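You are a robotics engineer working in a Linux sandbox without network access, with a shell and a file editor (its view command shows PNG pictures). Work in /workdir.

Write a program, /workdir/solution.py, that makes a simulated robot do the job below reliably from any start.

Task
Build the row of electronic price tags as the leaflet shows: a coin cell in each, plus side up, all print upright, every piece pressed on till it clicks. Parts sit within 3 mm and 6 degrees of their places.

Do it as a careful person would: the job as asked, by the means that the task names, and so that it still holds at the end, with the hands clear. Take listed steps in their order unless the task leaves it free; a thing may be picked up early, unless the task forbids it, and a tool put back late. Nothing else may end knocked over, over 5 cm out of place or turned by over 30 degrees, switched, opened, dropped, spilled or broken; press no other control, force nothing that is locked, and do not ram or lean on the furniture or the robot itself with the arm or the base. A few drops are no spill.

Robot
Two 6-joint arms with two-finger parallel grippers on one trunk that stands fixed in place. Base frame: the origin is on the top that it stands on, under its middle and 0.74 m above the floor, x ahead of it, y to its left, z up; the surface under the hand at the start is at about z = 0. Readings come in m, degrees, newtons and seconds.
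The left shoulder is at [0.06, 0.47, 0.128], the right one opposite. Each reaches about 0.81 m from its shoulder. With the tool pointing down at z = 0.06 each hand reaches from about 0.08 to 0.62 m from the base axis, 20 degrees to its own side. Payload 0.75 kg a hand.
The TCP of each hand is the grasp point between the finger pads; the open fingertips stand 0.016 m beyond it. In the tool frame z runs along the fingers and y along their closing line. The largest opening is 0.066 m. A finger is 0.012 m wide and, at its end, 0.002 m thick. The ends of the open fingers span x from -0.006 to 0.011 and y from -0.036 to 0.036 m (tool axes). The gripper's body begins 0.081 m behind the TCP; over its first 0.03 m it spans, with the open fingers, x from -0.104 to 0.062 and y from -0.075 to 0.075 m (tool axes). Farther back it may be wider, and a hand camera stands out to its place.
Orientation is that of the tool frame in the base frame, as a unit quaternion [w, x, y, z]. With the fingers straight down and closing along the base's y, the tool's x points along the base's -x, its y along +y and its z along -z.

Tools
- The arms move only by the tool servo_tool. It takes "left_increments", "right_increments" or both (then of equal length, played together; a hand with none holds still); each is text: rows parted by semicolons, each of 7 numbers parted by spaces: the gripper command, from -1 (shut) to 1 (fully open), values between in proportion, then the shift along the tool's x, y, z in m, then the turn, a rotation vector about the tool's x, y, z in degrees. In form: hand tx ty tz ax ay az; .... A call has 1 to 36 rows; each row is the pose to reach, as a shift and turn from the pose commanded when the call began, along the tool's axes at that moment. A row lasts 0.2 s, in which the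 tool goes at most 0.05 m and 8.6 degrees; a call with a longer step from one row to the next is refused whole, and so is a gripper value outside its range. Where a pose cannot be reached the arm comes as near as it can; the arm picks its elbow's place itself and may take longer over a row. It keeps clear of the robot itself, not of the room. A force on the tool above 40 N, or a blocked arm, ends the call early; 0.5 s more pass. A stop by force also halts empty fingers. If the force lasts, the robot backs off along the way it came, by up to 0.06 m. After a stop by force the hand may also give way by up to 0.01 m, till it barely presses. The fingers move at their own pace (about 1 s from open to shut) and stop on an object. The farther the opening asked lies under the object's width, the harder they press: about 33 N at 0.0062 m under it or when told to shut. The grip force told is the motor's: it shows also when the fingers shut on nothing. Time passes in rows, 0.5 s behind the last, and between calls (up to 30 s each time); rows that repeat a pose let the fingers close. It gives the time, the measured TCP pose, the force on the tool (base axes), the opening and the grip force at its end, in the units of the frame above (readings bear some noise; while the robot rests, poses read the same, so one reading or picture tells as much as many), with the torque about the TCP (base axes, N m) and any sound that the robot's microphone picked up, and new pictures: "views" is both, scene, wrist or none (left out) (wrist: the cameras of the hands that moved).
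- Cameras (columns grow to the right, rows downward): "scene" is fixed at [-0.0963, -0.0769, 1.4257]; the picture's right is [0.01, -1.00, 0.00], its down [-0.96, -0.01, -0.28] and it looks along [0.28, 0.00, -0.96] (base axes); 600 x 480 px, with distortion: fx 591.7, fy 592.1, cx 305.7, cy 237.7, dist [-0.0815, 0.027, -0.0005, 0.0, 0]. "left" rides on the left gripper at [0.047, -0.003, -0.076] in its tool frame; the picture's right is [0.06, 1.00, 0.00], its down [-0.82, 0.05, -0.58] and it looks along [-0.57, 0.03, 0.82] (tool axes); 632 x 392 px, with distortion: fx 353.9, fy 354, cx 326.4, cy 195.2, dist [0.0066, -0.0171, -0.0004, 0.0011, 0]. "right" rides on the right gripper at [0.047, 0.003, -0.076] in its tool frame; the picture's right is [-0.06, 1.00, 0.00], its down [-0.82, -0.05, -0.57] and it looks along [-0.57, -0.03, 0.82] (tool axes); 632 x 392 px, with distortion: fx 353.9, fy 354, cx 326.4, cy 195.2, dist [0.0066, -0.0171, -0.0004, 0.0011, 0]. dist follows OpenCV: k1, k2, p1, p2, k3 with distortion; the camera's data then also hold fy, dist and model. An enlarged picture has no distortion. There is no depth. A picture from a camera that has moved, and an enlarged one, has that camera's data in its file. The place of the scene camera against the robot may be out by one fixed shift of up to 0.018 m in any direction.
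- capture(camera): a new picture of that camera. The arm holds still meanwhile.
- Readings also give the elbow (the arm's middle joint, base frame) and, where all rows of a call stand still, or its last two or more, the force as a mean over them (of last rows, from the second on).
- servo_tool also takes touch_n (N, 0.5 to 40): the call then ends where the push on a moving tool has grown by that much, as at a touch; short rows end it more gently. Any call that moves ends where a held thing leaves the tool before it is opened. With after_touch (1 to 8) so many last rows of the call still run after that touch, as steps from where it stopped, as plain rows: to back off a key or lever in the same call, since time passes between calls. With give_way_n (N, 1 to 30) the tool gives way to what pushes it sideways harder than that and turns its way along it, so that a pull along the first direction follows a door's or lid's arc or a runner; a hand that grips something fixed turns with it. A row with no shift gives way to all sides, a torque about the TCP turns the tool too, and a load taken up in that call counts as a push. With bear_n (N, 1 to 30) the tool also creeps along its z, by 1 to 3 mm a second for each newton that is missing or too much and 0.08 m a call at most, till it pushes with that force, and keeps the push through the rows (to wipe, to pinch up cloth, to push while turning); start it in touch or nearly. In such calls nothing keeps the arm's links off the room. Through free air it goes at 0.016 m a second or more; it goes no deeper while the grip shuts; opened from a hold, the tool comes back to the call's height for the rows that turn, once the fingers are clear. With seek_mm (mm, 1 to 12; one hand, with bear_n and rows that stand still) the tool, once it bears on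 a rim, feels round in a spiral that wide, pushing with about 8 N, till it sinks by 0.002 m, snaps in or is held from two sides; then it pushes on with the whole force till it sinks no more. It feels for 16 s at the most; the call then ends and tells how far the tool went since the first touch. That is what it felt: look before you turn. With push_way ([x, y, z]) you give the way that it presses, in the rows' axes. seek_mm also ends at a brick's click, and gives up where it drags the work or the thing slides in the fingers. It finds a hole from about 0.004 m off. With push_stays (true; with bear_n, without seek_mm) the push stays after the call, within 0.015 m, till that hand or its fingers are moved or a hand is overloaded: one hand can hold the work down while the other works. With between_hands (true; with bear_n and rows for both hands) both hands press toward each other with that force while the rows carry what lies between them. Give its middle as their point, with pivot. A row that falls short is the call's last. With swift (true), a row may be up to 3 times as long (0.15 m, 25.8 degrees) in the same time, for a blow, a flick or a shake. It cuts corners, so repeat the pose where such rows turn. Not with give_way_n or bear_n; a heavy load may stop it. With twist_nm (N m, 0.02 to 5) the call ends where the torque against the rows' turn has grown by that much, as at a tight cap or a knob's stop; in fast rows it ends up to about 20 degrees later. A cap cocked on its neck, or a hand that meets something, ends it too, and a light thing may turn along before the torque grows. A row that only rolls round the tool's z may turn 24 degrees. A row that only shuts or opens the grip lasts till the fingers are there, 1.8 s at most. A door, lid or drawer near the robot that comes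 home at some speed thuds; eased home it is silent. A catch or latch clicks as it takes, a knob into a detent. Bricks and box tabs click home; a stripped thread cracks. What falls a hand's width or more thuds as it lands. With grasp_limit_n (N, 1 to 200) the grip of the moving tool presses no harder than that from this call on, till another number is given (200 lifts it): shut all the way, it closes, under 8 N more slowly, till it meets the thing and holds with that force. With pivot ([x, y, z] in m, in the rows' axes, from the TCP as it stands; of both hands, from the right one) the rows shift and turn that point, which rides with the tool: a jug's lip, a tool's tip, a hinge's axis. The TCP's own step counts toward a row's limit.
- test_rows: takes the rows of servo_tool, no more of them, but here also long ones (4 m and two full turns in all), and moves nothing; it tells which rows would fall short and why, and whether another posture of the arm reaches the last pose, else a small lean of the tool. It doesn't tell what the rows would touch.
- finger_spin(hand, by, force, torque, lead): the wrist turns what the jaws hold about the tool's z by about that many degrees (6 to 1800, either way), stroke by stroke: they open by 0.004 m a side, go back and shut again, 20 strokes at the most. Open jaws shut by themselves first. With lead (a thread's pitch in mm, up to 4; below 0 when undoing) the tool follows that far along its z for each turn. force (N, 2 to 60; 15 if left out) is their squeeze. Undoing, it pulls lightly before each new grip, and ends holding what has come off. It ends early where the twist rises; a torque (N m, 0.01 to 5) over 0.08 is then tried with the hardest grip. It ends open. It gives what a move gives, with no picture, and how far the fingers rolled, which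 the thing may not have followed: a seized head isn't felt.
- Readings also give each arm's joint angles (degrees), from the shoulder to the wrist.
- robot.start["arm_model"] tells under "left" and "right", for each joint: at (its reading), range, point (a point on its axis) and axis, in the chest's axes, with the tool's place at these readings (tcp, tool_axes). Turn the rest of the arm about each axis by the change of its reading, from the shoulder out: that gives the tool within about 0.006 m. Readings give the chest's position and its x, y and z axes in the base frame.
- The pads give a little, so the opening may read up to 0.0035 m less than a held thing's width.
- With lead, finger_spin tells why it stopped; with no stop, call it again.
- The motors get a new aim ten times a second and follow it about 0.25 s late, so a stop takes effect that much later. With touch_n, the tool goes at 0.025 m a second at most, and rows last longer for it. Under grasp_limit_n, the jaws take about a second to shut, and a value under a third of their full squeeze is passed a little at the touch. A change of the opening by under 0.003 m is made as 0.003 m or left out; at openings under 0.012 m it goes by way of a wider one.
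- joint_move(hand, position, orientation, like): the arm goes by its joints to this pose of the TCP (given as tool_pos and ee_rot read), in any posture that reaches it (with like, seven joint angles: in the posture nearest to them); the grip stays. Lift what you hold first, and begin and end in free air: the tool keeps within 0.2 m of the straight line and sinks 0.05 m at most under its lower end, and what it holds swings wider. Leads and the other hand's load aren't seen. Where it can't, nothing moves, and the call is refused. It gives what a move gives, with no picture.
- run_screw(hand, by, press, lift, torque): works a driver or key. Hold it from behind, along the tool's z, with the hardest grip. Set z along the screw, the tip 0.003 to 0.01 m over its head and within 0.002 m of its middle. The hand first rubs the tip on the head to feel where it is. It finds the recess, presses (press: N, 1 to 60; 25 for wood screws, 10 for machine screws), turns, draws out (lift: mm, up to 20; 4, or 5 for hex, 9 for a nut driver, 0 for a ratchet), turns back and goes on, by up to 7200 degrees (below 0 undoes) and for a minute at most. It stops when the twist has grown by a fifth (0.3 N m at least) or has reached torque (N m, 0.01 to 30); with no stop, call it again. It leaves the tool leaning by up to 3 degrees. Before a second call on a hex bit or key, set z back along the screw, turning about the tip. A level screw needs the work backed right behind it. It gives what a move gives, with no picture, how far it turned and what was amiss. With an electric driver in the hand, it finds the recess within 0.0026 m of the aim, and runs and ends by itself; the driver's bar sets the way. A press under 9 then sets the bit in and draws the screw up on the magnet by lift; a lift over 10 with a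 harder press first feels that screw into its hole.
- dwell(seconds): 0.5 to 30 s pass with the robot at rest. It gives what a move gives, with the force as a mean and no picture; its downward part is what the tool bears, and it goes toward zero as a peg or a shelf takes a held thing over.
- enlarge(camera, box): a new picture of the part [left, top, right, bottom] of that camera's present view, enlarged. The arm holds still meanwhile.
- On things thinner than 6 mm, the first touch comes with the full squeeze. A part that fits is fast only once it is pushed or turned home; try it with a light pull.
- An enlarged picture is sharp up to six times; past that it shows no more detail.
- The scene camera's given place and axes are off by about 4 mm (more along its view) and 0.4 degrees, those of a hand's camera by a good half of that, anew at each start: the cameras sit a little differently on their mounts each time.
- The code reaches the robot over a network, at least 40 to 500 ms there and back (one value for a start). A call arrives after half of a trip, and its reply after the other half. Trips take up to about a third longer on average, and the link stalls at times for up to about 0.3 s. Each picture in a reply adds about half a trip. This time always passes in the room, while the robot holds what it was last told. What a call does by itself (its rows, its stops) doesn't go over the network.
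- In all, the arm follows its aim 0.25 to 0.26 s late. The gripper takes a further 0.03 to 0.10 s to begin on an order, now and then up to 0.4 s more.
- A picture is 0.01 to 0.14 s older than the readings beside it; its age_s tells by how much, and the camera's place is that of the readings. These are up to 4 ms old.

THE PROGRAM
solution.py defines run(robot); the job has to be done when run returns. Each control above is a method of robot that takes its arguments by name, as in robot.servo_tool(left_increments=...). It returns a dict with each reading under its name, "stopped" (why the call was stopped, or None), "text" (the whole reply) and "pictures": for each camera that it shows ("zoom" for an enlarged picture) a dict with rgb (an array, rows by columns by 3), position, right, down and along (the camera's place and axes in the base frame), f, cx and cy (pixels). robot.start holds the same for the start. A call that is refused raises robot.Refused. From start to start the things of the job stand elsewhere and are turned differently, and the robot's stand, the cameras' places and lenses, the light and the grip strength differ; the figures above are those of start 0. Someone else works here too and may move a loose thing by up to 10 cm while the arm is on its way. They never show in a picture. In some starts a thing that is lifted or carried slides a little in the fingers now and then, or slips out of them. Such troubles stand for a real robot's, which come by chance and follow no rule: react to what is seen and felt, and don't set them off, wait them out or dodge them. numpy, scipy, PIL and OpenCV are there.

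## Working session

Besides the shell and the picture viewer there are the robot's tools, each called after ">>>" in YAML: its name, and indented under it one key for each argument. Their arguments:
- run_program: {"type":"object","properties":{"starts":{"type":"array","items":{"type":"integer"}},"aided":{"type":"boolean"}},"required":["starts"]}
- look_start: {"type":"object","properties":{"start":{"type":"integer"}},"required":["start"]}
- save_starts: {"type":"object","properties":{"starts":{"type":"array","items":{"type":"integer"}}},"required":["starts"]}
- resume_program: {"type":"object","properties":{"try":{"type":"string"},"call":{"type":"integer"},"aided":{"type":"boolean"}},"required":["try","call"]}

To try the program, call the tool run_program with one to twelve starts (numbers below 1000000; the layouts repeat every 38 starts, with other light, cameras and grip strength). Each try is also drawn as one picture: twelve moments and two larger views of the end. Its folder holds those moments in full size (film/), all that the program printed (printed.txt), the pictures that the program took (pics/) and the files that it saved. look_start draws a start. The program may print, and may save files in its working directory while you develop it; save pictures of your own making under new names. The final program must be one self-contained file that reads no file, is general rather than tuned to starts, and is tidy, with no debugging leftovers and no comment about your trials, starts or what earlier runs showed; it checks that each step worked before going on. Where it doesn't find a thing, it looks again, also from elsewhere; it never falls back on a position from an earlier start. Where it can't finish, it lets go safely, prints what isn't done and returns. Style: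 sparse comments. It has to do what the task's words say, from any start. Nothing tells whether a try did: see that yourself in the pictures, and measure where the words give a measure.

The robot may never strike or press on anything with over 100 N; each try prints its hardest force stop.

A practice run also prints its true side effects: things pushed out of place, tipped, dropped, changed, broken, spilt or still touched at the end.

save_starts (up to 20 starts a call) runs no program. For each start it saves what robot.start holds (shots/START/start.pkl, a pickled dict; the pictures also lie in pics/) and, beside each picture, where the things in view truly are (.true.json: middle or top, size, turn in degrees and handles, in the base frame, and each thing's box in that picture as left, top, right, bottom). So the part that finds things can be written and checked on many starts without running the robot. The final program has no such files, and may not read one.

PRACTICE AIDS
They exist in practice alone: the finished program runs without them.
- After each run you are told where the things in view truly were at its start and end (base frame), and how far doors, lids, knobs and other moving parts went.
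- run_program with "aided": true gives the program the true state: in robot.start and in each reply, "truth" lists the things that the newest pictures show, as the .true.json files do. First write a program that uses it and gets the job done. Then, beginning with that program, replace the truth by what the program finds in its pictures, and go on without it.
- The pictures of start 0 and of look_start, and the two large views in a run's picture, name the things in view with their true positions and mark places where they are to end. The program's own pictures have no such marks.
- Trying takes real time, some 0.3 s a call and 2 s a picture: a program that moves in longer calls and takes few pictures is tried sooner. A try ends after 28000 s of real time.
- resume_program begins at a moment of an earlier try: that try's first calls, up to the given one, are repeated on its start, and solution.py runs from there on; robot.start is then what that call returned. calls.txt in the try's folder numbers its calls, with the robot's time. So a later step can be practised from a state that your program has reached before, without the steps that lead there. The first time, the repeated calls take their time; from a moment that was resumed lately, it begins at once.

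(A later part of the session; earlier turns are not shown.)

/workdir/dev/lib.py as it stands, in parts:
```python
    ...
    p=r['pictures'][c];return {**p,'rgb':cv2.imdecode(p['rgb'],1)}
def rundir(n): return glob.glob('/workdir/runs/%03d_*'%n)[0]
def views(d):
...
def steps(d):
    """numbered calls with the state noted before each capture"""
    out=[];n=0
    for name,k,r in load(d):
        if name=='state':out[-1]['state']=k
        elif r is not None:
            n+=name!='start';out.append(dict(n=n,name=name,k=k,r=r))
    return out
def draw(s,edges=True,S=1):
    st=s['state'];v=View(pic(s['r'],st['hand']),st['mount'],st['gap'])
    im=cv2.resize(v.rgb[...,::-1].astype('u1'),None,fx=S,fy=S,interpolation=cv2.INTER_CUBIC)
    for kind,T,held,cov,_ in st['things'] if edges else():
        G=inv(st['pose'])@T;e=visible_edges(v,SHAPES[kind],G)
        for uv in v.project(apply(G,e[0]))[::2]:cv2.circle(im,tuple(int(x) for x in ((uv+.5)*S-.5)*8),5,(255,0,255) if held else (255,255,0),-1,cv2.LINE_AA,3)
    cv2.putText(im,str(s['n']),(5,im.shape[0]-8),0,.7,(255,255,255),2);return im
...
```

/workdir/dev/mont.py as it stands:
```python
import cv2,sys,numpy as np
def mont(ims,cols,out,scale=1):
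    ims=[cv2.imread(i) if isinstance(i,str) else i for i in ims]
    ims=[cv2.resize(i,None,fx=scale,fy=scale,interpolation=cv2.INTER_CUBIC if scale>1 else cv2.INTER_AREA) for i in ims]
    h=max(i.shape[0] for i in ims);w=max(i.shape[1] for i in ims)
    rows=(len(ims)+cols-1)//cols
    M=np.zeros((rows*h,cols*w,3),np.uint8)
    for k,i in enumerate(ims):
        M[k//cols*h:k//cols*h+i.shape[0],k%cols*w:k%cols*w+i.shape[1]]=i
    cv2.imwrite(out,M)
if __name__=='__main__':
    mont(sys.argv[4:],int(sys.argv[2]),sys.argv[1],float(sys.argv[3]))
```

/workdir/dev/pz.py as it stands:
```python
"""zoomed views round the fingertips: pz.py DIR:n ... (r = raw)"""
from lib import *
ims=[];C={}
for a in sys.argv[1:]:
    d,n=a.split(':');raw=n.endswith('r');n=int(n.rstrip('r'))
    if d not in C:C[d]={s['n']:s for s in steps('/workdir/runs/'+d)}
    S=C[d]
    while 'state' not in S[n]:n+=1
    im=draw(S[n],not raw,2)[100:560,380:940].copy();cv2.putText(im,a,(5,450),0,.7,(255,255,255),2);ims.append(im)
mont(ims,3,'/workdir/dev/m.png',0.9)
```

```bash
cd /workdir/dev; cat > pw.py <<'EOF'
"""whole views: pw.py DIR:n ... (r = raw)"""
from lib import *
ims=[];C={}
for a in sys.argv[1:]:
    d,n=a.split(':');raw=n.endswith('r');n=int(n.rstrip('r'))
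    if d not in C:C[d]={s['n']:s for s in steps('/workdir/runs/'+d)}
    S=C[d]
    while 'state' not in S[n]:n+=1
    im=draw(S[n],not raw);cv2.putText(im,d,(65,im.shape[0]-8),0,.6,(255,255,255),2);ims.append(im)
mont(ims,3,'/workdir/dev/m.png',0.8)
EOF
awk '$1>=309 && $1<=348' ../runs/029_start27/log.txt | grep -vE 'see |hover|try' | cut -c1-130 | head -24; awk '$1>=165 && $1<=190' ../runs/029_start25/log.txt | grep -vE 'hover|try' | cut -c1-130 | head -24; python3 pw.py 029_start29:138r 029_start30:180r 029_start27:338r 029_start27:398r 029_start25:469r 029_start25:172 029_start30:311r 029_start29:600r 029_start29:535r
```

```text
 312  560 p105 pick miss cell [-2.2  1.3 48.7] 1
 314  562 p106    lost stand 0.56 211
 314  562 p106 pick miss cell [ 0.   0.4 14.8] 1
 317  566 p107    lost stand 0.53 212
 317  566 p107 FELT left cell 0.2 [ 45.8  -3.5 -73.7]
 320  570 p108    lost stand 0.48 225
 320  570 p108 pick miss cell [ 1.5  0.2 -2.2] 1
 323  573 p109    lost stand 0.52 224
 323  573 p109 pick miss cell [ 0.9  0.2 -1.8] 0
 326  576 p110    lost stand 0.49 230
 326  576 p110 pick miss cell [ 0.6  2.  -1.6] 1
 329  579 p111    lost stand 0.48 232
 329  579 p111 pick miss cell [0.2 2.1 0. ] 0
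 330  580 p111 shut 0.0227
 331  582 p111 !! servo_tool stopped in row 1 (left hand): the held thing left the tool; the commanded pose is now the measured on
 331  582 p111 MISHAP the part slipped
 334  584 p112    lost cell 0.46 84
 334  584 p112    lost stand 0.53 250
 334  584 p112 LOSE cell [ 0.271 -0.076  0.017]
 338  590 p113    found cell [ 0.27  -0.131  0.009] 1.48 21.7 True
 341  595 p114    found cell [ 0.275 -0.132  0.007] 1.61 5.2 True
 344  600 p115    found cell [ 0.267 -0.131  0.009] 1.33 9.5 True
 347  605 p116    found cell [ 0.275 -0.135  0.005] 1.28 15.6 True
 347  605 p116 AFTER cell [ 0.391 -0.147  0.013] t0 cell [ 0.406 -0.071  0.013] t0 cell [ 0.265 -0.088  0.013] t29 cell [ 0.27  -0
 165  334 p57    found back [ 0.297 -0.001  0.   ] 1.52 inf True
 165  334 p57 AFTER back [0.355 0.079 0.013] t0 back [0.3   0.001 0.006] t0
 165  334 p57 PLAN back [ 0.297 -0.002  0.001] 0.135 left -1.2
 167  342 p58    see back 0.86 570 [-0.6 -0.6 -0.8  0.4 -1.4  0.5] 2
 167  342 p58    see cell 0.89 84 [-0.3 -0.7 -0.1 -1.9  0.5 -0.4] 1
 167  342 p58    see stand 0.99 187 [ 2.4 -0.2 -0.   1.5  0.6 -0.2] 3
 167  342 p58 pick miss back [-0.6  0.8 49.9] 1
 169  344 p59    see back 0.83 581 [ 0.5  0.2  0.2  0.  -0.4 -0. ] 0
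 169  344 p59    see cell 0.96 77 [-0.1  0.1 -0.3 -0.9  0.3 -0.5] 1
 169  344 p59 pick miss back [-1.9 -0.6 19. ] 0
 171  347 p60    see back 0.83 617 [ 0.1  0.  -0.2 -0.2 -0.3 -0.1] 0
 171  347 p60    see cell 0.97 60 [ 0.1 -0.3 -0.5  0.4 -1.2 -0.9] 1
 171  347 p60 pick miss back [0.7 0.6 0.5] 0
 172  353 p60 shut 0.0399
 173  354 p60 LOSE back [ 0.297 -0.001  0.   ]
 177  359 p61    found back [ 0.298 -0.001 -0.   ] 1.59 inf True
 177  359 p61 AFTER back [0.353 0.079 0.013] t0 back [0.3   0.002 0.006] t0
 177  359 p61 MISHAP a grasp missed
 177  359 p61 PLAN back [ 0.298 -0.001  0.001] 0.135 left -0.93
 179  366 p62    see back 0.85 567 [-0.7 -1.  -0.1  0.1  0.9  0.5] 1
 179  366 p62    see cell 0.96 46 [-0.3  0.5 -0.  -0.4 -1.1 -0.2] 0
 179  366 p62    see rail 0.9 1196 [ 1.1 -1.3  0.3 -1.  -0.  -1. ] 11
 179  366 p62 pick miss back [ 1.8 -2.5 50.1] 1
 181  369 p63    see back 0.86 557 [-0.1 -0.1 -0.1  0.1  0.2  0. ] 0
```

View /workdir/dev/m.png

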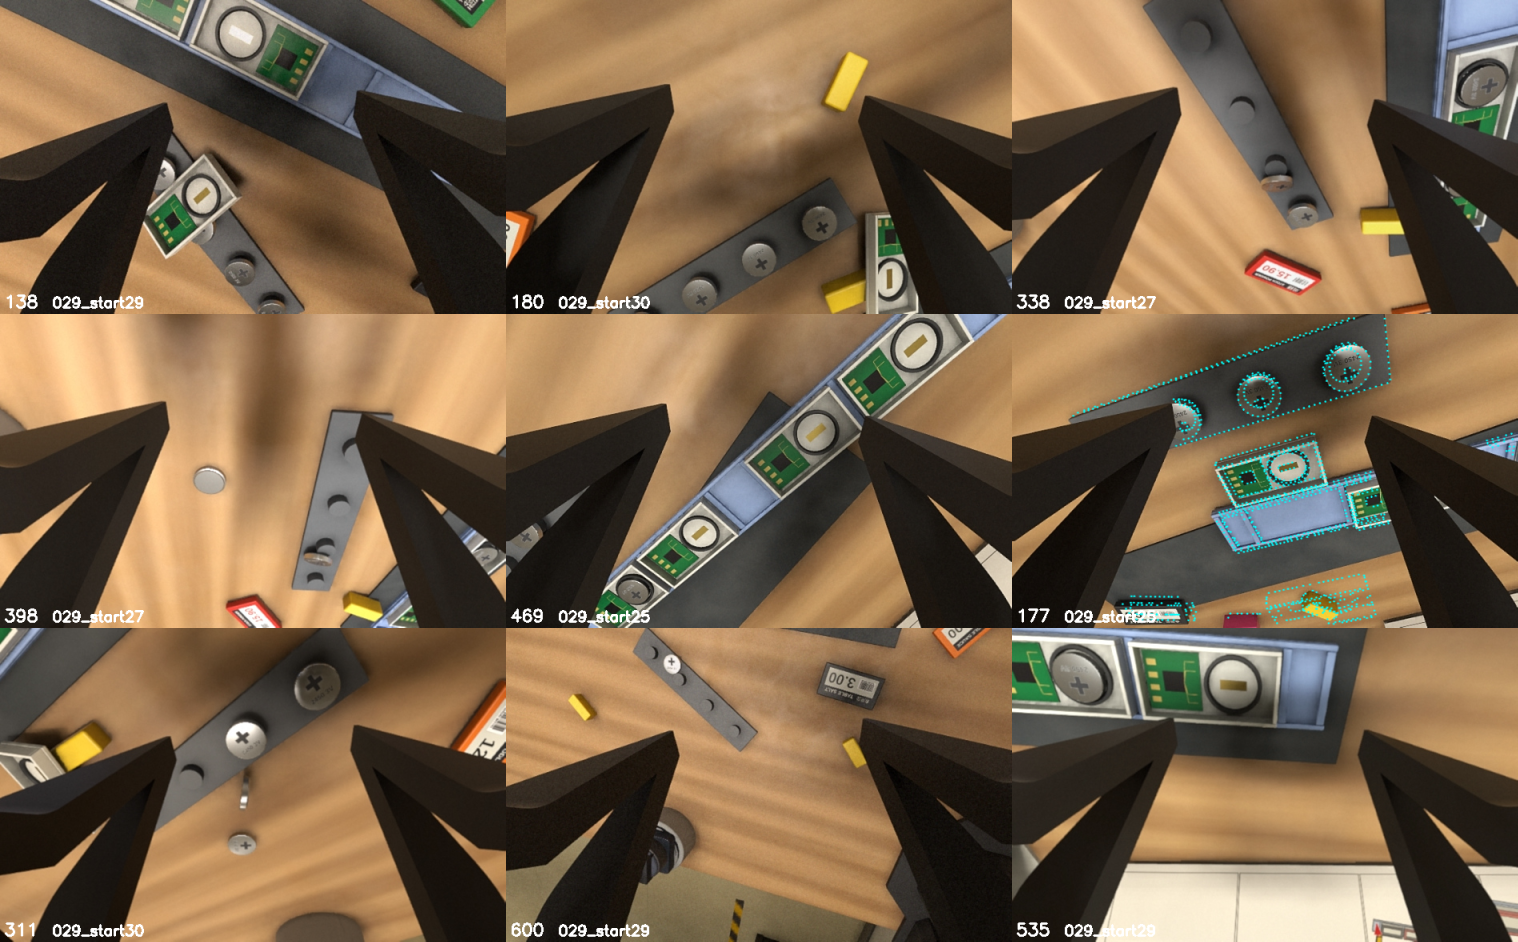

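```bash
cd /workdir/dev; python3 pz.py 029_start27:317 029_start27:329 029_start27:334r 028_start23:241 028_start23:243 022_start7:264;  python3 - <<'EOF'
from lib import *
for d,a,b in(('029_start27',329,334),('028_start23',241,245),('022_start7',262,266),('026_start19',480,485),('026_start22',2928,2932),('022_start10',138,142)):
    print(d)
    for s in steps('../runs/'+d):
        if a<=s['n']<=b and s['name']=='servo_tool':
            h=[k for k in s['k'] if 'incr' in k][0][:-11];r=s['r']
            print('  ',s['n'],len(s['k'][h+'_increments'].split(';')),'rows',r['time_s'],r[h+'_tool_pos'],r[h+'_finger_gap'],r[h+'_grasp_force'],(r['stopped'] or '')[:50])
EOF
```

```text
029_start27
   330 1 rows 580.4 [0.2732, -0.0731, 0.0317] 0.0227 33.0 
   331 4 rows 581.5 [0.2728, -0.0714, 0.0368] 0.0 26.0 stopped in row 1 (left hand): the held thing left 
   333 1 rows 584.0 [0.2713, -0.0678, 0.0494] 0.0659 0.0 
028_start23
   241 1 rows 509.0 [0.2621, -0.1604, 0.0286] 0.0229 33.3 
   242 4 rows 510.7 [0.2635, -0.1589, 0.0649] 0.0229 32.9 
   244 8 rows 513.4 [0.3577, -0.0706, 0.0658] 0.0 25.6 stopped in row 5 (right hand): the held thing left
022_start7
   262 4 rows 534.1 [0.2182, -0.0225, 0.0306] 0.0348 0.0 
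   264 1 rows 535.9 [0.2184, -0.023, 0.0306] 0.0229 32.7 
   265 4 rows 537.7 [0.2183, -0.0227, 0.0658] 0.0 25.7 stopped in row 3 (left hand): the held thing left 
026_start19
   481 3 rows 930.9 [0.2588, -0.1166, 0.0769] 0.0226 32.5 
   482 9 rows 933.3 [0.4618, -0.0507, 0.0787] 0.0226 33.2 
   484 5 rows 936.7 [0.4454, -0.0084, 0.0555] 0.0 25.2 stopped in row 4 (right hand): the held thing left
026_start22
   2928 1 rows 3666.0 [0.2217, -0.0967, 0.0164] 0.0227 32.8 
   2929 4 rows 3667.4 [0.2225, -0.0965, 0.0528] 0.0187 0.1 
   2931 3 rows 3668.2 [0.2219, -0.0982, 0.0526] 0.0 25.8 stopped in row 1 (right hand): the held thing left
022_start10
   138 4 rows 300.3 [0.2101, 0.4765, 0.0164] 0.0658 0.1 
   140 1 rows 302.5 [0.2148, 0.4758, 0.0168] 0.0437 33.0 
   141 4 rows 304.2 [0.2157, 0.4756, 0.0524] 0.0 24.2 stopped in row 3 (left hand): the held thing left 
```

View /workdir/dev/m.png

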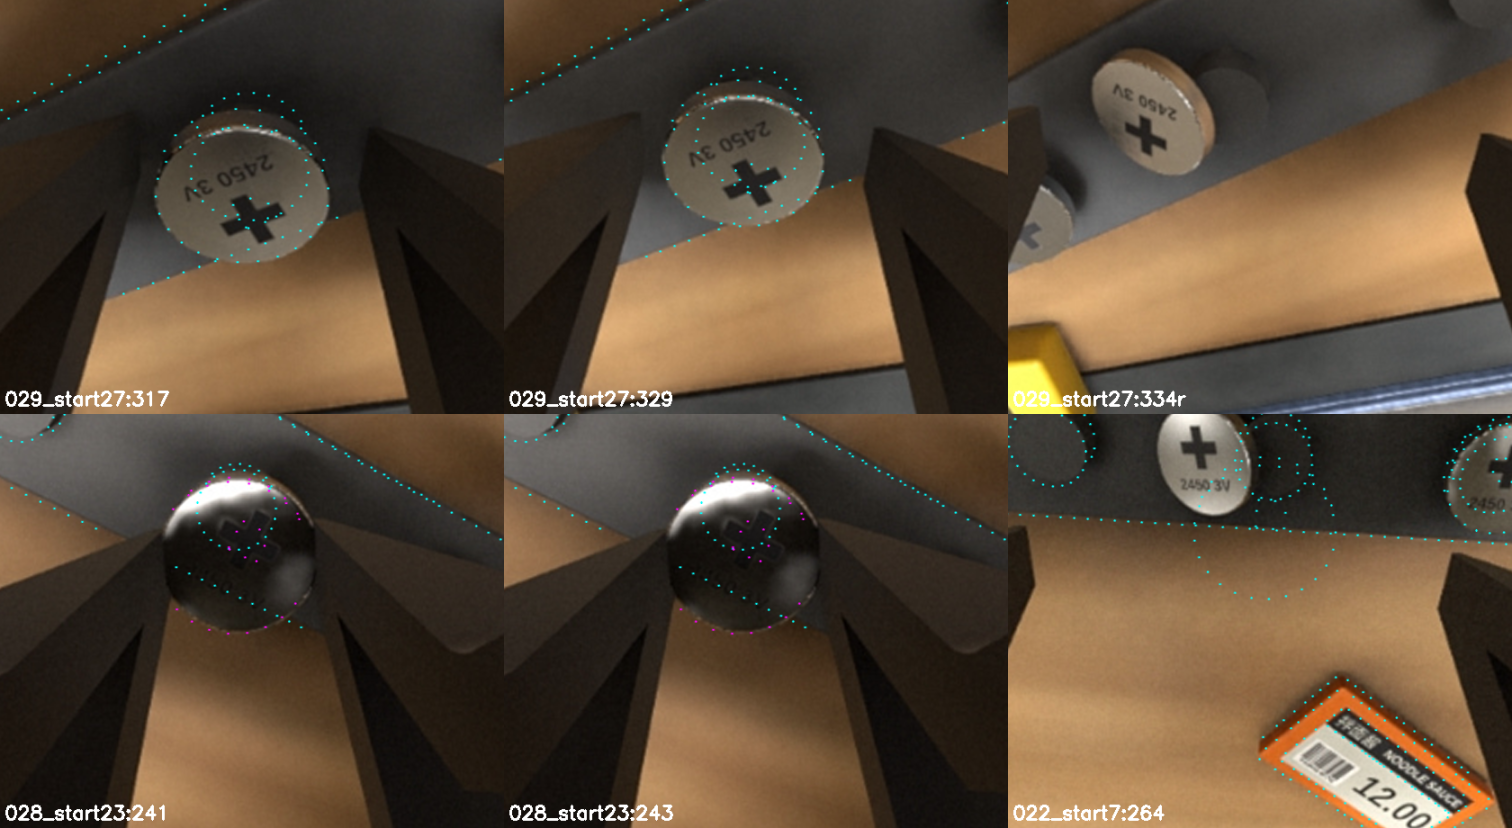

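```bash
cd /workdir; ls; wc -l src/*.py; cat dev/build.sh; ls dev
```

```text
__pycache__
dev
pics
runs
shots
solution.py
src
start0
  103 src/a_base.py
  127 src/b_models.py
  253 src/c_fit.py
  103 src/d_belief.py
  213 src/e_arm.py
   88 src/f_room.py
  117 src/g_find.py
  233 src/h_eyes.py
  592 src/i_job.py
 1829 total
#!/bin/bash
# build.sh [extra dev files]: concatenates src into solution.py
cd /workdir; cat src/[a-z]_*.py "$@" > solution.py; python3 -m py_compile solution.py && wc -l solution.py
_e.py
a2.py
a3.py
a4.py
build.sh
cal.py
cal2.py
cal3.py
cal4.py
cells.sh
drag.py
e1.py
e2.py
e3.py
e4.py
fault.py
fault2.py
ins.sh
ins2.sh
karm.py
kin.py
lg.sh
lib.py
log.py
m.png
m2.png
mock.py
mont.py
mv.py
pv.py
pw.py
pz.py
rec.py
rect.py
rp.py
sm.py
sub.py
sv.py
t1.py
t10.py
t11.py
t12.py
t13.py
t14.py
t15.py
t16.py
t17.py
t18.py
t19.py
t2.py
t20.py
t21.py
t22.py
t23.py
t24.py
t25.py
t26.py
t27.py
t28.py
t29.py
t3.py
t30.py
t31.py
t32.py
t33.py
t34.py
t35.py
t36.py
t37.py
t38.py
t39.py
t4.py
t40.py
t41.py
t42.py
t43.py
t44.py
t45.py
t5.py
t6.py
t7.py
t8.py
t9.py
tab.py
tab2.py
x1.py
x2.py
x3.py
x4.py
x5.py
x6.py
x7.py
x8.py
xlib.py
```

```bash
cd /workdir; cat src/i_job.py
```

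```text
# ---------------------------------------------------------------- the job

# Per kind, in mm: the fingertips' height over the part's bottom; the part's height over its seat
# when it rests in the seat's mouth and when it rests on the rim; the seat's play.
HANDLING = {"back": (6, 1, 3, 0.9), "cell": (1.9, 0, 2.6, 0.75), "flag": (8, 1, 3, 0.9), "stop": (8, 1, 3, 0.9),
            **{colour: (5.3, 1, 2, 0.9) for colour in FRONTS}}
# The leaflet's steps: each part's kind, and its seat along and above the rail in mm.
STEPS = ([("back", x, RAIL_FLOOR) for x in TAG_X],
         [("cell", x + RING_X, RAIL_FLOOR + CELL_SEAT) for x in TAG_X],
         [(kind, x, RAIL_FLOOR + FRONT_SEAT) for kind, x in zip(FRONTS, TAG_X)],
         [("flag", 0, RAIL_FLOOR)],
         [("stop", x, RAIL_FLOOR) for x in STOP_X])
MAX_SETBACKS, MAX_SURVEYS = 16, 5
DRAG = 0.05


class GiveUp(Exception):
    pass


def seat_of(place):
    return flat(place[1] * MM, 0, place[2] * MM)


def leaning(angle):
    """The tool's pose with its fingertips at the origin."""
    return pose(R=ry(np.pi + angle * DEG)) @ pose(-TIP)


def grasps(kind, rough=False):
    """Tool poses in the part's frame, each with its drawback; rough ones only serve to shift a part."""
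    long, is_cell = SHAPES[kind].size[0] > 0.05, kind == "cell"
    leans = (0, 10, -10, 20, -20) + (35, -35) * (rough and not is_cell)
    if is_cell:
        turns, shifts = range(0, 180, 30) if rough else (90, 60, 120), (0,)
    elif long:
        turns, shifts = (0,), (-6, -22, 22) if rough else (-6,)
    else:
        turns, shifts = (0, 90) if rough else (0,), (0,)
    for turn, half, lean, shift in product(turns, (0, np.pi), leans, shifts):
        height = HANDLING[kind][0] + 0.04 * abs(lean)
        G = flat(0, 0, height * MM, half) @ flat(shift * MM, 0, 0, turn * DEG) @ leaning(lean)
        yield G, abs(lean) / (20 if is_cell else 50) + 0.15 * (shift != shifts[0]) + 0.15 * (turn != turns[0])


def widths(thing, G):
    """The part's width between the pads in this grasp, and the opening for it."""
    width = thing.shape.size[int(abs(G[1, 1]) > 0.5)]
    return width, width + (0.011 if thing.kind == "cell" else 0.016)


def lowest_tip(arm, G):
    """The lowest corner of the fingertips in the frame of a part that lies at G in the tool frame."""
    return min(apply(inv(G), np.vstack(finger_outlines(arm.gap))), key=lambda p: p[2])


class SeatGuess:
    """Where the seat truly lies, counted from where the camera puts it."""

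    def __init__(self, kind):
        self.mouth, self.rim, self.play = np.array(HANDLING[kind][1:]) * MM
        self.points = RNG.standard_t(4, size=(2000, 3)) * (0.7, 0.45, 0.45) * MM
        self.weights = np.full(len(self.points), 1 / len(self.points))
        self.inside, self.doubt = self.weights, 0.02

    def fits(self, at, slack):
        return special.expit((self.play - np.abs(at[:2] - self.points[:, :2])) / slack).prod(1)

    def best(self):
        nearby = grid(*[np.linspace(-2.5, 2.5, 21) * MM] * 2).reshape(-1, 3)
        return max(nearby, key=lambda at: self.weights @ self.fits(at, 0.3 * MM))[:2]

    def rests_at(self, at):
        """The chance that a part which has come to rest here is in the seat, not on its rim."""
        z = at[2] - self.points[:, 2]
        sunk, on_rim = (np.exp(-0.5 * (np.maximum(d, 0) / (0.5 * MM)) ** 2) + self.doubt for d in (z - self.mouth, self.rim - z))
        fits = self.fits(at, 0.15 * MM)
        self.inside, outside = self.weights * fits * sunk, self.weights * (1 - fits) * on_rim
        total = self.inside.sum() + outside.sum()
        self.inside, self.weights = self.inside / total, (self.inside + outside) / total
        return self.inside.sum()

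    def refused(self):
        self.weights = self.weights - 0.85 * self.inside
        self.weights /= self.weights.sum()
        self.doubt *= 3


class Job(Scene):
    def __init__(self, robot):
        super().__init__(robot)
        self.todo = [list(step) for step in STEPS]
        self.failed, self.doubted, self.target, self.stray_cell = [], [], None, False

    # ---- planning

    def ease(self, arm, T):
        failures = sum(norm(T[:3, 3] - U[:3, 3]) < 0.015 and np.sum(T[:3, :3] * U[:3, :3]) > 2.9 for U in self.failed)
        # Over the rail, the camera sees more of it when it faces the rail's middle.
        blind = self.rail.near(T[:3, 3], 0.01) * np.clip(4 * T[:3, 0] @ (self.rail.pose - T)[:3, 3], 0, 0.5)
        return min(self.room.ease(arm, T), self.room.ease(arm, raised(T, TRAVEL))) - 0.7 * failures - blind

    def hindrance(self, thing, G):
        """Grows with how far the open fingertips would reach into the table or into other things."""
        half = widths(thing, G)[1] / 2
        tips = apply(thing.pose @ G, TIP + grid((-0.005, 0.005), (-half - 0.003, -half, half, half + 0.003)).reshape(-1, 3))
        depth = min(0, thing.pose[2, 3]) - tips[:, 2].min()
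        for other in self.things:
            if other is not thing and other.near(thing.pose[:3, 3], 0.06):
                P = apply(inv(other.pose), tips)
                depth = max(depth, (from_above(other.shape, P * (1, 1, 0))[0] - P[:, 2]).max())
        return np.clip(depth / MM, 0, 3)

    def picks(self, thing, rough=False):
        """(score, arm, grasp) for each way to take the part up."""
        ways = [(G, cost * rough + self.hindrance(thing, G)) for G, cost in grasps(thing.kind, rough)]
        return [(self.ease(arm, thing.pose @ G) - cost, arm, G) for arm in self.arms for G, cost in ways]

    def puts(self, kind, seat):
        return [(self.ease(arm, self.rail.pose @ seat @ G) - 2 * cost, arm, G) for arm in self.arms for G, cost in grasps(kind)]

    def crowding(self, thing):
        """A function that tells how short of bare table the part would be at a spot."""
        bare = self.room.bare.copy()
        for other in self.things:
            if other is not thing:
                paint(bare, other, 0)
        space = ndimage.distance_transform_edt(bare) * MAP_STEP
        reach = thing.shape.size[0] / 2 - 0.008
        ends = np.array([(-reach, 0, 0), (reach, 0, 0), (0, 0.02, 0), (0, -0.02, 0)])
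        return lambda spot: max(0, 0.04 - space[cells_of(apply(spot, ends))].min())

    def drags(self, thing):
        """(score, arm, tool pose in the part's frame, shift) for each way to draw the part to where it can be taken."""
        crowding, rough = self.crowding(thing), list(grasps(thing.kind, rough=True))
        for bearing in np.arange(12) * 30 * DEG:
            shift = thing.pose[:3, :3] @ rz(bearing)[:, 0] * (DRAG, DRAG, 0)
            spot = pose(shift) @ thing.pose
            onward = max(self.ease(arm, spot @ G) - cost for arm in self.arms for G, cost in rough) - 30 * crowding(spot)
            for x, turn, lean in product(np.array([0, -0.22, 0.22]) * thing.shape.size[0], (0, np.pi), (0, 20, -20, 35, -35, 50, -50)):
                height = from_above(thing.shape, np.array([[x, 0, 0]]))[0][0] + 0.005 * np.sin(abs(lean) * DEG)
                G = flat(x, 0, height, bearing + turn) @ leaning(lean)
                for arm in self.arms:
                    ease = min(self.ease(arm, T @ G) for T in (thing.pose, spot))
                    yield ease + onward - abs(lean) / 100 - 10 * abs(x), arm, G, shift

    def relay(self, thing, picks, puts):
        """(score, arm, grasp, spot): a bare spot to shift the part to, from which one of puts can take it."""
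        picks, puts = (sorted(ways, key=first, reverse=True)[:8] for ways in (picks, puts))
        picks, puts = ([way for way in ways if way[0] > ways[0][0] - 0.7] for ways in (picks, puts))
        crowding, spots = self.crowding(thing), []
        for x, y, _ in grid(np.arange(0.06, 0.46, 0.02), np.arange(-0.5, 0.5, 0.02)).reshape(-1, 3):
            spans = [min(norm(way[1].link.shoulder[:2] - (x, y)) for way in ways) for ways in (picks, puts)]
            for yaw in np.arange(6) * np.pi / 6 if 0.22 < min(spans) and max(spans) < 0.62 and np.hypot(x, y) > 0.12 else ():
                cost = 100 * crowding(flat(x, y, 0, yaw)) + 8 * max(0, max(spans) - 0.5) + norm(thing.pose[:2, 3] - (x, y)) / 2
                spots.append((-cost, x, y, yaw))
        best = (-np.inf, None, None, None)
        for merit, x, y, yaw in sorted(spots, reverse=True)[:200]:
            if merit + picks[0][0] + puts[0][0] < best[0] + 0.05:
                break
            for spot in flat(x, y, 0, yaw), flat(x, y, 0, yaw + np.pi):
                there, onward = (max(((score + self.ease(arm, spot @ G), arm, G) for score, arm, G in ways), key=first) for ways in (picks, puts))
                best = max(best, (merit + there[0] + onward[0], *there[1:], spot), key=first)
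        return best

    # ---- handling

    def feel_ground(self, arm, thing, G):
        """Touches what the part lies on with the open fingertips, to learn where they end; True if that is far off."""
        ground = (STAND_PLATE - STAND_TOP) * MM * (thing.pose[2, 3] > 0.008)
        arm.touching = True
        arm.straight(raised(thing.pose @ G, ground - (HANDLING[thing.kind][0] + 1) * MM), step=0.004)
        arm.push(arm.q, -4 * EZ)
        if thing not in self.look(arm):
            return False
        seen, H = thing.seen_from(arm)
        x, y, z = lowest_tip(arm, seen)
        trace("FELT", arm.hand, thing.kind, round((z - ground) / MM, 1), (arm.mount[:3, 3] / MM).round(1))
        if abs(ground - z) > 9 * MM:
            return False
        far_off = abs(ground - z) > 2.5 * MM
        self.belief.loosen(arm.index[14:15], far_off * (ground - z) ** 2)
        self.belief.update(-np.array([[0, 0, 1, y, -x, 0]]) @ H, np.array([ground - z]), (0.5 * MM) ** 2)
        arm.touches += 1
        return far_off

    def has_plain_ground(self, thing):
        """Whether the part lies level on one of the stand's posts, or on the table far from the rail and the stand."""
        at = thing.pose[:3, 3]
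        if self.stand in self.things and self.stand.near(at, 0.03):
            local = apply(inv(self.stand.pose), at) / MM
            return thing.kind == "cell" and min(norm(local - (x, 0, STAND_TOP)) for x in CELL_X) < 4
        return at[2] < 0.008 and tilt_of(thing.pose) < 5 * DEG and not self.rail.near(at, 0.06)

    def approach(self, arm, T, opening):
        self.target = T
        self.use(arm)
        arm.grip = grip_for(opening)
        self.travel(arm, raised(T, TRAVEL))

    def rise(self, arm, T):
        """Leaves what the hand has touched. The rail may be dragged along as the arm's strain eases."""
        if self.rail.near(arm.pose[:3, 3], 0.01):
            self.belief.loosen(self.rail.index, spread(1.5, 0.3, 0.3, 0.5))
        arm.straight(T, step=0.007)
        arm.touching = False

    def confirm(self, arm, thing):
        if thing not in self.look(arm):
            self.lose(arm, thing)
            raise Mishap("a part wasn't where it had been seen")

    def drag(self, arm, thing, G, shift):
        """Draws the part over the table under the shut fingertips, and finds it anew."""
        self.approach(arm, thing.pose @ G, OPEN)
        self.confirm(arm, thing)
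        self.target = thing.pose @ G
        arm.straight(raised(self.target, 0.02), step=0.005, grip=-1.0)
        arm.touching = True
        arm.straight(raised(self.target, -0.004), step=0.004)
        arm.straight(raised(pose(shift) @ self.target, -0.004), step=0.004)
        thing.T = pose(shift) @ thing.T
        self.rise(arm, raised(arm.pose, 0.03))
        self.failed.append(self.target)
        self.lose(arm, thing)

    def pick(self, arm, thing, G):
        kind, (width, opening) = thing.kind, widths(thing, G)
        G = raised(G, min(self.hindrance(thing, G) * MM, 0.2 * thing.shape.size[2]))
        self.approach(arm, thing.pose @ G, opening)
        to_feel = arm.touches < 3 or kind == "cell"
        for step in range(9):
            self.confirm(arm, thing)
            miss = apply(arm.pose, TIP) - apply(thing.pose @ G, TIP)
            turned = norm(offset(arm.pose, thing.pose @ G)[3:])
            trace("pick miss", thing.kind, (miss / MM).round(1), round(turned / DEG))
            if thing.kind != kind or turned > 60 * DEG or self.room.ease(arm, thing.pose @ G) < -5:
                raise Mishap("a part lies otherwise than it seemed")
            aside, above = norm(miss[:2]), miss[2]
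            if abs(above) < (0.04 * thing.shape.size[2] + (0.2 + 0.1 * step) * MM) and aside < 2.2 * MM:
                break
            self.target = thing.pose @ G
            if aside > 0.005 or above > 0.03:
                arm.straight(raised(self.target, TRAVEL if aside > 0.035 else 0.02), step=0.008)
                continue
            if to_feel and self.has_plain_ground(thing):
                for _ in range(3):
                    if not self.feel_ground(arm, thing, G):
                        break
            # The joints' friction is foreseeable only on a way that leads down for some length.
            if arm.touching or above < 0.005:
                arm.straight(raised(thing.pose @ G, 0.01))
            to_feel = arm.touching = False
            arm.straight(thing.pose @ G, step=0.003)
        else:
            raise Mishap("the hand didn't get to its grasp")
        arm.set_gap(0)
        trace("shut", arm.gap)
        if not width - 4 * MM < arm.gap < width + MM:
            arm.set_gap(opening)
            self.lose(arm, thing)
            raise Mishap("a grasp missed")
        thing.hand_over(arm, spread(1.5, 0.5, 1.5, 7 if kind == "cell" else 2))
        arm.held, arm.held_width, arm.clicks = thing, width, 0
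        arm.straight(raised(arm.pose, 0.035))
        self.look(arm)
        trace("held", offset(inv(G), thing.T))

    def release(self, arm):
        arm.set_gap(arm.gap + (0.006 if arm.held_width < 0.03 else 0.012))
        self.rise(arm, raised(arm.pose, 0.02))

    def put_down(self, arm, spot):
        thing, self.target = arm.held, spot @ inv(arm.held.T)
        self.travel(arm, raised(self.target, TRAVEL))
        self.look(arm)
        arm.straight(raised(spot @ inv(thing.T), 0.008), step=0.01)
        arm.touching = True
        arm.straight(raised(spot @ inv(thing.T), -0.0015), step=0.003)
        thing.hand_over(None, spread(0.7, 1, 1.5, 1.5))
        arm.held = None
        self.release(arm)
        self.look(arm)

    def press(self, arm, hardest):
        """Pushes ever harder until there is a click."""
        q = arm.q
        for force in range(15, hardest + 1, 5):
            steady = arm.push(q, -force * self.rail.pose[:3, 2])
            trace("push", force, arm.reply.get(arm.hand + "_mean force"), arm.clicks, offset(arm.link.forward(q), arm.link.forward(arm.q)))
            if arm.clicks > 0 or not steady:
                break
        arm.push(q, -2 * EZ)
        self.belief.loosen(self.rail.index, spread(1.0, 0.2, 0.2, 0.3))
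        self.belief.loosen(arm.held.index, spread(0.3, 0.5, 1, 0.2))

    def misfit(self, arm, thing, seat):
        """Looks, and tells how the part lies against its seat."""
        found = self.look(arm)
        miss = offset(self.rail.pose @ seat, thing.pose)
        trace("  miss", thing.kind, miss, thing in found, self.rail in found, TRUTH(arm, thing, self.rail, seat))
        return miss

    def lose_rail(self):
        self.forget(self.rail)
        raise Mishap("the rail wasn't where it had been seen")

    def inspect(self, arm, place, above):
        """Looks at a seat from beside the pose above it. A cell's must be empty; a front's must have its cell in place."""
        is_front = place[0] in FRONTS
        holder = ("cell", place[1] + RING_X * is_front, RAIL_FLOOR + CELL_SEAT)
        back = min(0, apply(inv(above) @ self.rail.pose, seat_of(holder)[:3, 3])[0] - 0.012) * is_front
        sides = [raised(above, up) @ pose((back, side * y, 0)) for y, up in ((0.043, 0), (0.055, 0.012)) for side in (1, -1)]
        sides.sort(key=lambda T: 10 * T[2, 3] - self.room.ease(arm, T))
        shifts = []
        for T in sides[:1] + [T for T in sides[1:] if self.room.ease(arm, T) > -2]:
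            self.travel(arm, T)
            view = arm.view()
            if self.rail not in self.look(arm, view):
                continue
            if not is_front and place != holder:
                return
            shift = cell_shift(view, inv(arm.pose) @ self.rail.pose @ seat_of(holder))
            shifts.append(shift)
            trace("CHECK", shift if shift is None else (shift / MM).round(1))
            if is_front == (shift is not None) and (shift is None or norm(shift) < 1.8 * MM):
                return
        if not shifts:
            self.lose_rail()
        if self.doubted.count(holder) < 1 + 3 * any(shift is not None for shift in shifts):
            self.doubted.append(holder)
            self.todo[:0] = [[holder]] * is_front
            self.stray_cell = True
            raise Mishap("a cell has moved in its tag" if is_front else "a tag isn't empty")

    def lower(self, arm, place, seat):
        """Sets the held part down, each time where its seat most likely is; True once it is in."""
        thing, presses, guess = arm.held, 0, SeatGuess(arm.held.kind)
        drops_in, aim, drift = thing.kind == "cell", np.zeros(2), np.zeros(2)
        self.target = self.rail.pose @ seat @ inv(thing.T)

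        def goal(height):
            T = self.rail.pose @ seat @ flat(*aim - drift, height) @ inv(thing.T)
            if norm(offset(self.target, T)[3:]) > (25 if drops_in else 15) * DEG:
                raise Mishap("the part sits askew in the fingers")
            return T

        self.inspect(arm, place, goal(0.04))
        arm.straight(goal(0.025))
        self.look(arm)
        for attempt in range(12):
            arm.straight(goal(guess.rim + 0.004), step=0.005)
            trace("hover", (aim / MM).round(1), (drift / MM).round(1))
            miss = self.misfit(arm, thing, seat)
            if presses and lowest_tip(arm, thing.T)[2] < guess.rim + 0.3 * MM:
                raise Mishap("the fingers have slid down the part")
            if norm(miss[:2] - aim + drift) + abs(miss[5]) * thing.shape.size[0] / 2 * (not drops_in) < 2.5 * MM or attempt % 3 == 2:
                arm.touching = True
                arm.straight(goal(0), step=0.002)
                arm.push(arm.q, -4 * EZ)
                self.belief.loosen(self.rail.index, spread(1.0, 0.1, 0.1, 0.15))
                miss = self.misfit(arm, thing, seat)
                if drops_in:  # the fingertips land on the holder's rim before the cell is right in
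                    guess.mouth = np.clip(guess.rim - lowest_tip(arm, thing.T)[2], 0, 1.5 * MM)
                chance = guess.rests_at(miss)
                drift += 0.55 * np.clip(miss[:2] - aim, -2 * MM, 2 * MM)
                trace("down", attempt, round(chance, 2))
                centred = norm(miss[:2]) < (0.3 + 0.15 * attempt) * MM
                if drops_in and miss[2] < guess.rim + MM and (centred or chance > 0.6 - 0.04 * attempt):
                    return True
                if not drops_in and arm.clicks <= 0 and chance > 0.3 - 0.02 * attempt:
                    presses += 1
                    self.press(arm, 30 if presses < 3 else 38)
                    guess.refused()
                    if arm.clicks <= 0 and thing.kind in FRONTS:
                        self.rise(arm, goal(0.016))
                        self.inspect(arm, place, goal(0.04))
                if arm.clicks > 0 or presses == 5:
                    break
                aim = guess.best()
            self.rise(arm, goal(0.016))
        return arm.clicks > 0

    def insert(self, arm, place, seat):
        thing = arm.held
        try:
            home = self.lower(arm, place, seat)
        except Mishap:
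            home = arm.clicks > 0
            if not home:
                raise
        if not home:
            self.stray_cell = thing.kind == "cell"
            raise Mishap(f"a {thing.kind} part didn't go home")
        thing.hand_over(None, spread(1, 1, 4, 5))
        arm.held = None
        if thing.kind != "cell":
            self.forget(thing)
            self.enter(place)
        self.release(arm)
        if thing.kind == "cell":
            self.follow_up(arm, thing)
        trace("PUT", thing.kind, TRUTH(arm, thing, self.rail, seat))

    def wipe_cell(self, arm, seat, shift, force):
        """Draws a cell off its holder's rim under the shut fingertips."""
        way, turned = -shift / norm(shift), arm.pose[:3, :3]
        above, start, end, clear = (pose(apply(self.rail.pose @ seat, (*at, height)), turned) @ pose(-TIP) for at, height in (
            (shift, 0.02), (shift, 0.004), (way * MM, 0.004), ((0, 0), 0.03)))
        arm.set_gap(0)
        arm.straight(above, step=0.005)
        arm.touching = True
        arm.straight(start, step=0.003)
        arm.push(arm.joints_for(end), self.rail.pose[:3, :3] @ (*way * force, -force))
        arm.push(arm.q, 0 * EZ)
        self.rise(arm, clear)

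    def settle_cell(self, arm):
        """Gets a cell that lies in an open tag under the hand into its holder; False if none shows."""
        moves = [0.02, -0.04]
        for attempt in range(12):
            arm.set_gap(OPEN)
            view = arm.view()
            places = self.todo[0] if self.rail in self.look(arm, view) else []
            holders = [(place, inv(arm.pose) @ self.rail.pose @ seat_of(place)) for place in places if place[0] == "cell"]
            shifts = [(place, cell_shift(view, G)) for place, G in holders if norm(G[:2, 3]) < 0.07]
            place, shift = next((found for found in shifts if found[1] is not None), (None, None))
            trace("SIGN", place and (shift / MM).round(1))
            if place is None and moves:
                arm.straight(raised(arm.pose, 0.008) @ pose(EY * moves.pop(0)))
                continue
            if not places:
                self.stray_cell = True
                self.lose_rail()
            if place is None:
                return False
            for twin in self.loose(["cell"]):
                if twin.near(apply(self.rail.pose @ seat_of(place), (*shift, 0)), 0.008):
                    self.forget(twin)
            if norm(shift) < min(1.3 + 0.05 * attempt, 1.7) * MM:
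                self.enter(place)
                return True
            self.wipe_cell(arm, seat_of(place), shift, min(3.2 + 0.5 * attempt, 6))
        self.stray_cell = True
        raise Mishap("a cell won't lie right in its holder")

    def follow_up(self, arm, thing):
        """Looks where a part that has left the hand lies."""
        if thing.kind == "cell" and self.rail.near(thing.pose[:3, 3], 0.01):
            self.forget(thing)
            if self.settle_cell(arm):
                return
            self.things.append(thing)
        if thing not in self.look(arm):
            self.lose(arm, thing)

    def search_tags(self):
        """Looks into the open tags for a stray cell; True if one is in its holder now."""
        self.stray_cell = False
        for place in self.todo[0]:
            _, arm, G = max(self.puts("cell", seat_of(place)), key=first)
            self.approach(arm, self.rail.pose @ seat_of(place) @ G, OPEN)
            if self.settle_cell(arm):
                return True
        return False

    def uncover(self, kinds):
        """Shifts a loose part that a lost one may lean on or lie under; False if there is none."""
        pairs = [(norm((thing.pose - lost.pose)[:2, 3]), thing) for thing in self.loose(PARTS) for lost in self.lost
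                 if lost.kind in kinds and not thing.shifts]
        distance, thing = min(pairs, key=first, default=(np.inf, None))
        if distance > 0.11:
            return False
        trace("UNCOVER", thing.kind)
        thing.shifts += 1
        point, picks = thing.pose[:3, 3], self.picks(thing, rough=True)
        score, arm, G, spot = self.relay(thing, picks, picks)
        if score > -6:
            self.pick(arm, thing, G)
            self.put_down(arm, spot)
            self.search(arm, kinds, point)
        return True

    def enter(self, place):
        """From now on the part counts as a piece of the rail."""
        trace("SEATED", place[0])
        self.seated.append((place[0], seat_of(place)[:3, 3]))
        self.rail.shape = self.rail.shape.with_part(*self.seated[-1])
        self.todo[0].remove(place)

    def recover(self):
        """Takes the arm off what it met and empties its hand."""
        arm, thing, slipped = self.active, self.active.held, self.active.slipped
        if slipped:
            arm.held = None
            thing.hand_over(None, spread(2, 2, 4, 4))
        if arm.touching and not arm.astray:
            self.rise(arm, raised(arm.pose, 0.02))
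        self.use(arm)
        if slipped:
            arm.set_gap(OPEN)
            self.follow_up(arm, thing)
        elif thing:
            holding = [(0, arm, inv(thing.T))]
            self.put_down(arm, self.relay(thing, holding, holding)[3])

    # ---- the order of work

    def plans(self):
        """(score, arm, grasp, part, place, seat) for each way to take a part to an open place in one go."""
        for place in self.todo[0]:
            kind = place[0]
            wanted = sum(other[0] == kind for other in self.todo[0])
            for seat in [seat_of(place), seat_of(place) @ HALF_TURN][:1 + (kind == "stop")]:
                puts = self.puts(kind, seat)
                for thing in sorted(self.loose([kind]), key=lambda thing: -thing.merit)[:wanted]:
                    for pick, (score, arm, G) in zip(self.picks(thing), puts):
                        yield pick[0] + score, arm, G, thing, place, seat

    def advance(self):
        """Brings the easiest part to its place or nearer to it; looks again if none is known."""
        plans, kind = list(self.plans()), self.todo[0][0][0]
        if (self.stray_cell or not plans) and kind == "cell" and self.rail in self.things and self.search_tags():
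            return
        if not plans and self.uncover(family(kind)):
            return
        if not plans or self.rail not in self.things:
            if self.surveys == MAX_SURVEYS:
                raise GiveUp("a part or the rail can't be found")
            return self.survey(family(kind) if self.surveys else [kind for kind in PARTS if kind != "cell"])
        score, arm, G, thing, place, seat = max(plans, key=lambda plan: plan[0] + 0.3 * (plan[1] is self.active))
        trace("PLAN", thing.kind, thing.pose[:3, 3].round(3), seat[0, 3], arm.hand, round(score, 2))
        spot = None
        if score < -2:
            picks = self.picks(thing, rough=True)
            if max(picks, key=first)[0] < -2:
                drag = max(self.drags(thing), key=first)
                trace("DRAG", round(drag[0], 2), drag[1].hand, round(180 - tilt_of(drag[2]) / DEG), drag[3].round(3))
                if drag[0] > max(-6, max(picks, key=first)[0] - 0.5):
                    return self.drag(drag[1], thing, *drag[2:])
            shift = self.relay(thing, picks, self.puts(thing.kind, seat))
            trace("RELAY", round(shift[0], 2), shift[1] and shift[1].hand, shift[1] and shift[3][:3, 3])
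            if shift[0] > score + 0.5 + 0.7 * thing.shifts:
                score, arm, G, spot = shift
                thing.shifts += 1
        if score < -8:
            self.forget(thing)
            raise Mishap(f"a {thing.kind} part is out of reach")
        self.pick(arm, thing, G)
        if spot is None:
            self.insert(arm, place, seat)
        else:
            self.put_down(arm, spot)

    def build(self):
        self.use(self.arms[1])
        self.use(self.arms[0])
        setbacks = 0
        for _ in range(120):
            try:
                self.recover()
                self.todo = [step for step in self.todo if step]
                if not self.todo:
                    return
                self.advance()
            except (Mishap, self.robot.Refused) as mishap:
                trace("MISHAP", mishap)
                setbacks += 1
                self.failed += [] if self.target is None else [self.target]
                if setbacks == MAX_SETBACKS:
                    raise GiveUp(f"too many steps failed; the last: {mishap}")
        raise GiveUp("the work doesn't get on")

    def withdraw(self):
        """Leaves the hand empty and clear of the work."""
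        for _ in range(3):
            try:
                self.recover()
                return self.rest(self.active)
            except (Mishap, self.robot.Refused) as mishap:
                print("Couldn't withdraw:", mishap)


def run(robot):
    job = Job(robot)
    try:
        job.build()
    except (GiveUp, Mishap, robot.Refused) as reason:
        print(f"Stopped: {reason}. Not fitted:", ", ".join(kind for step in job.todo for kind, _, _ in step))
    job.withdraw()
```

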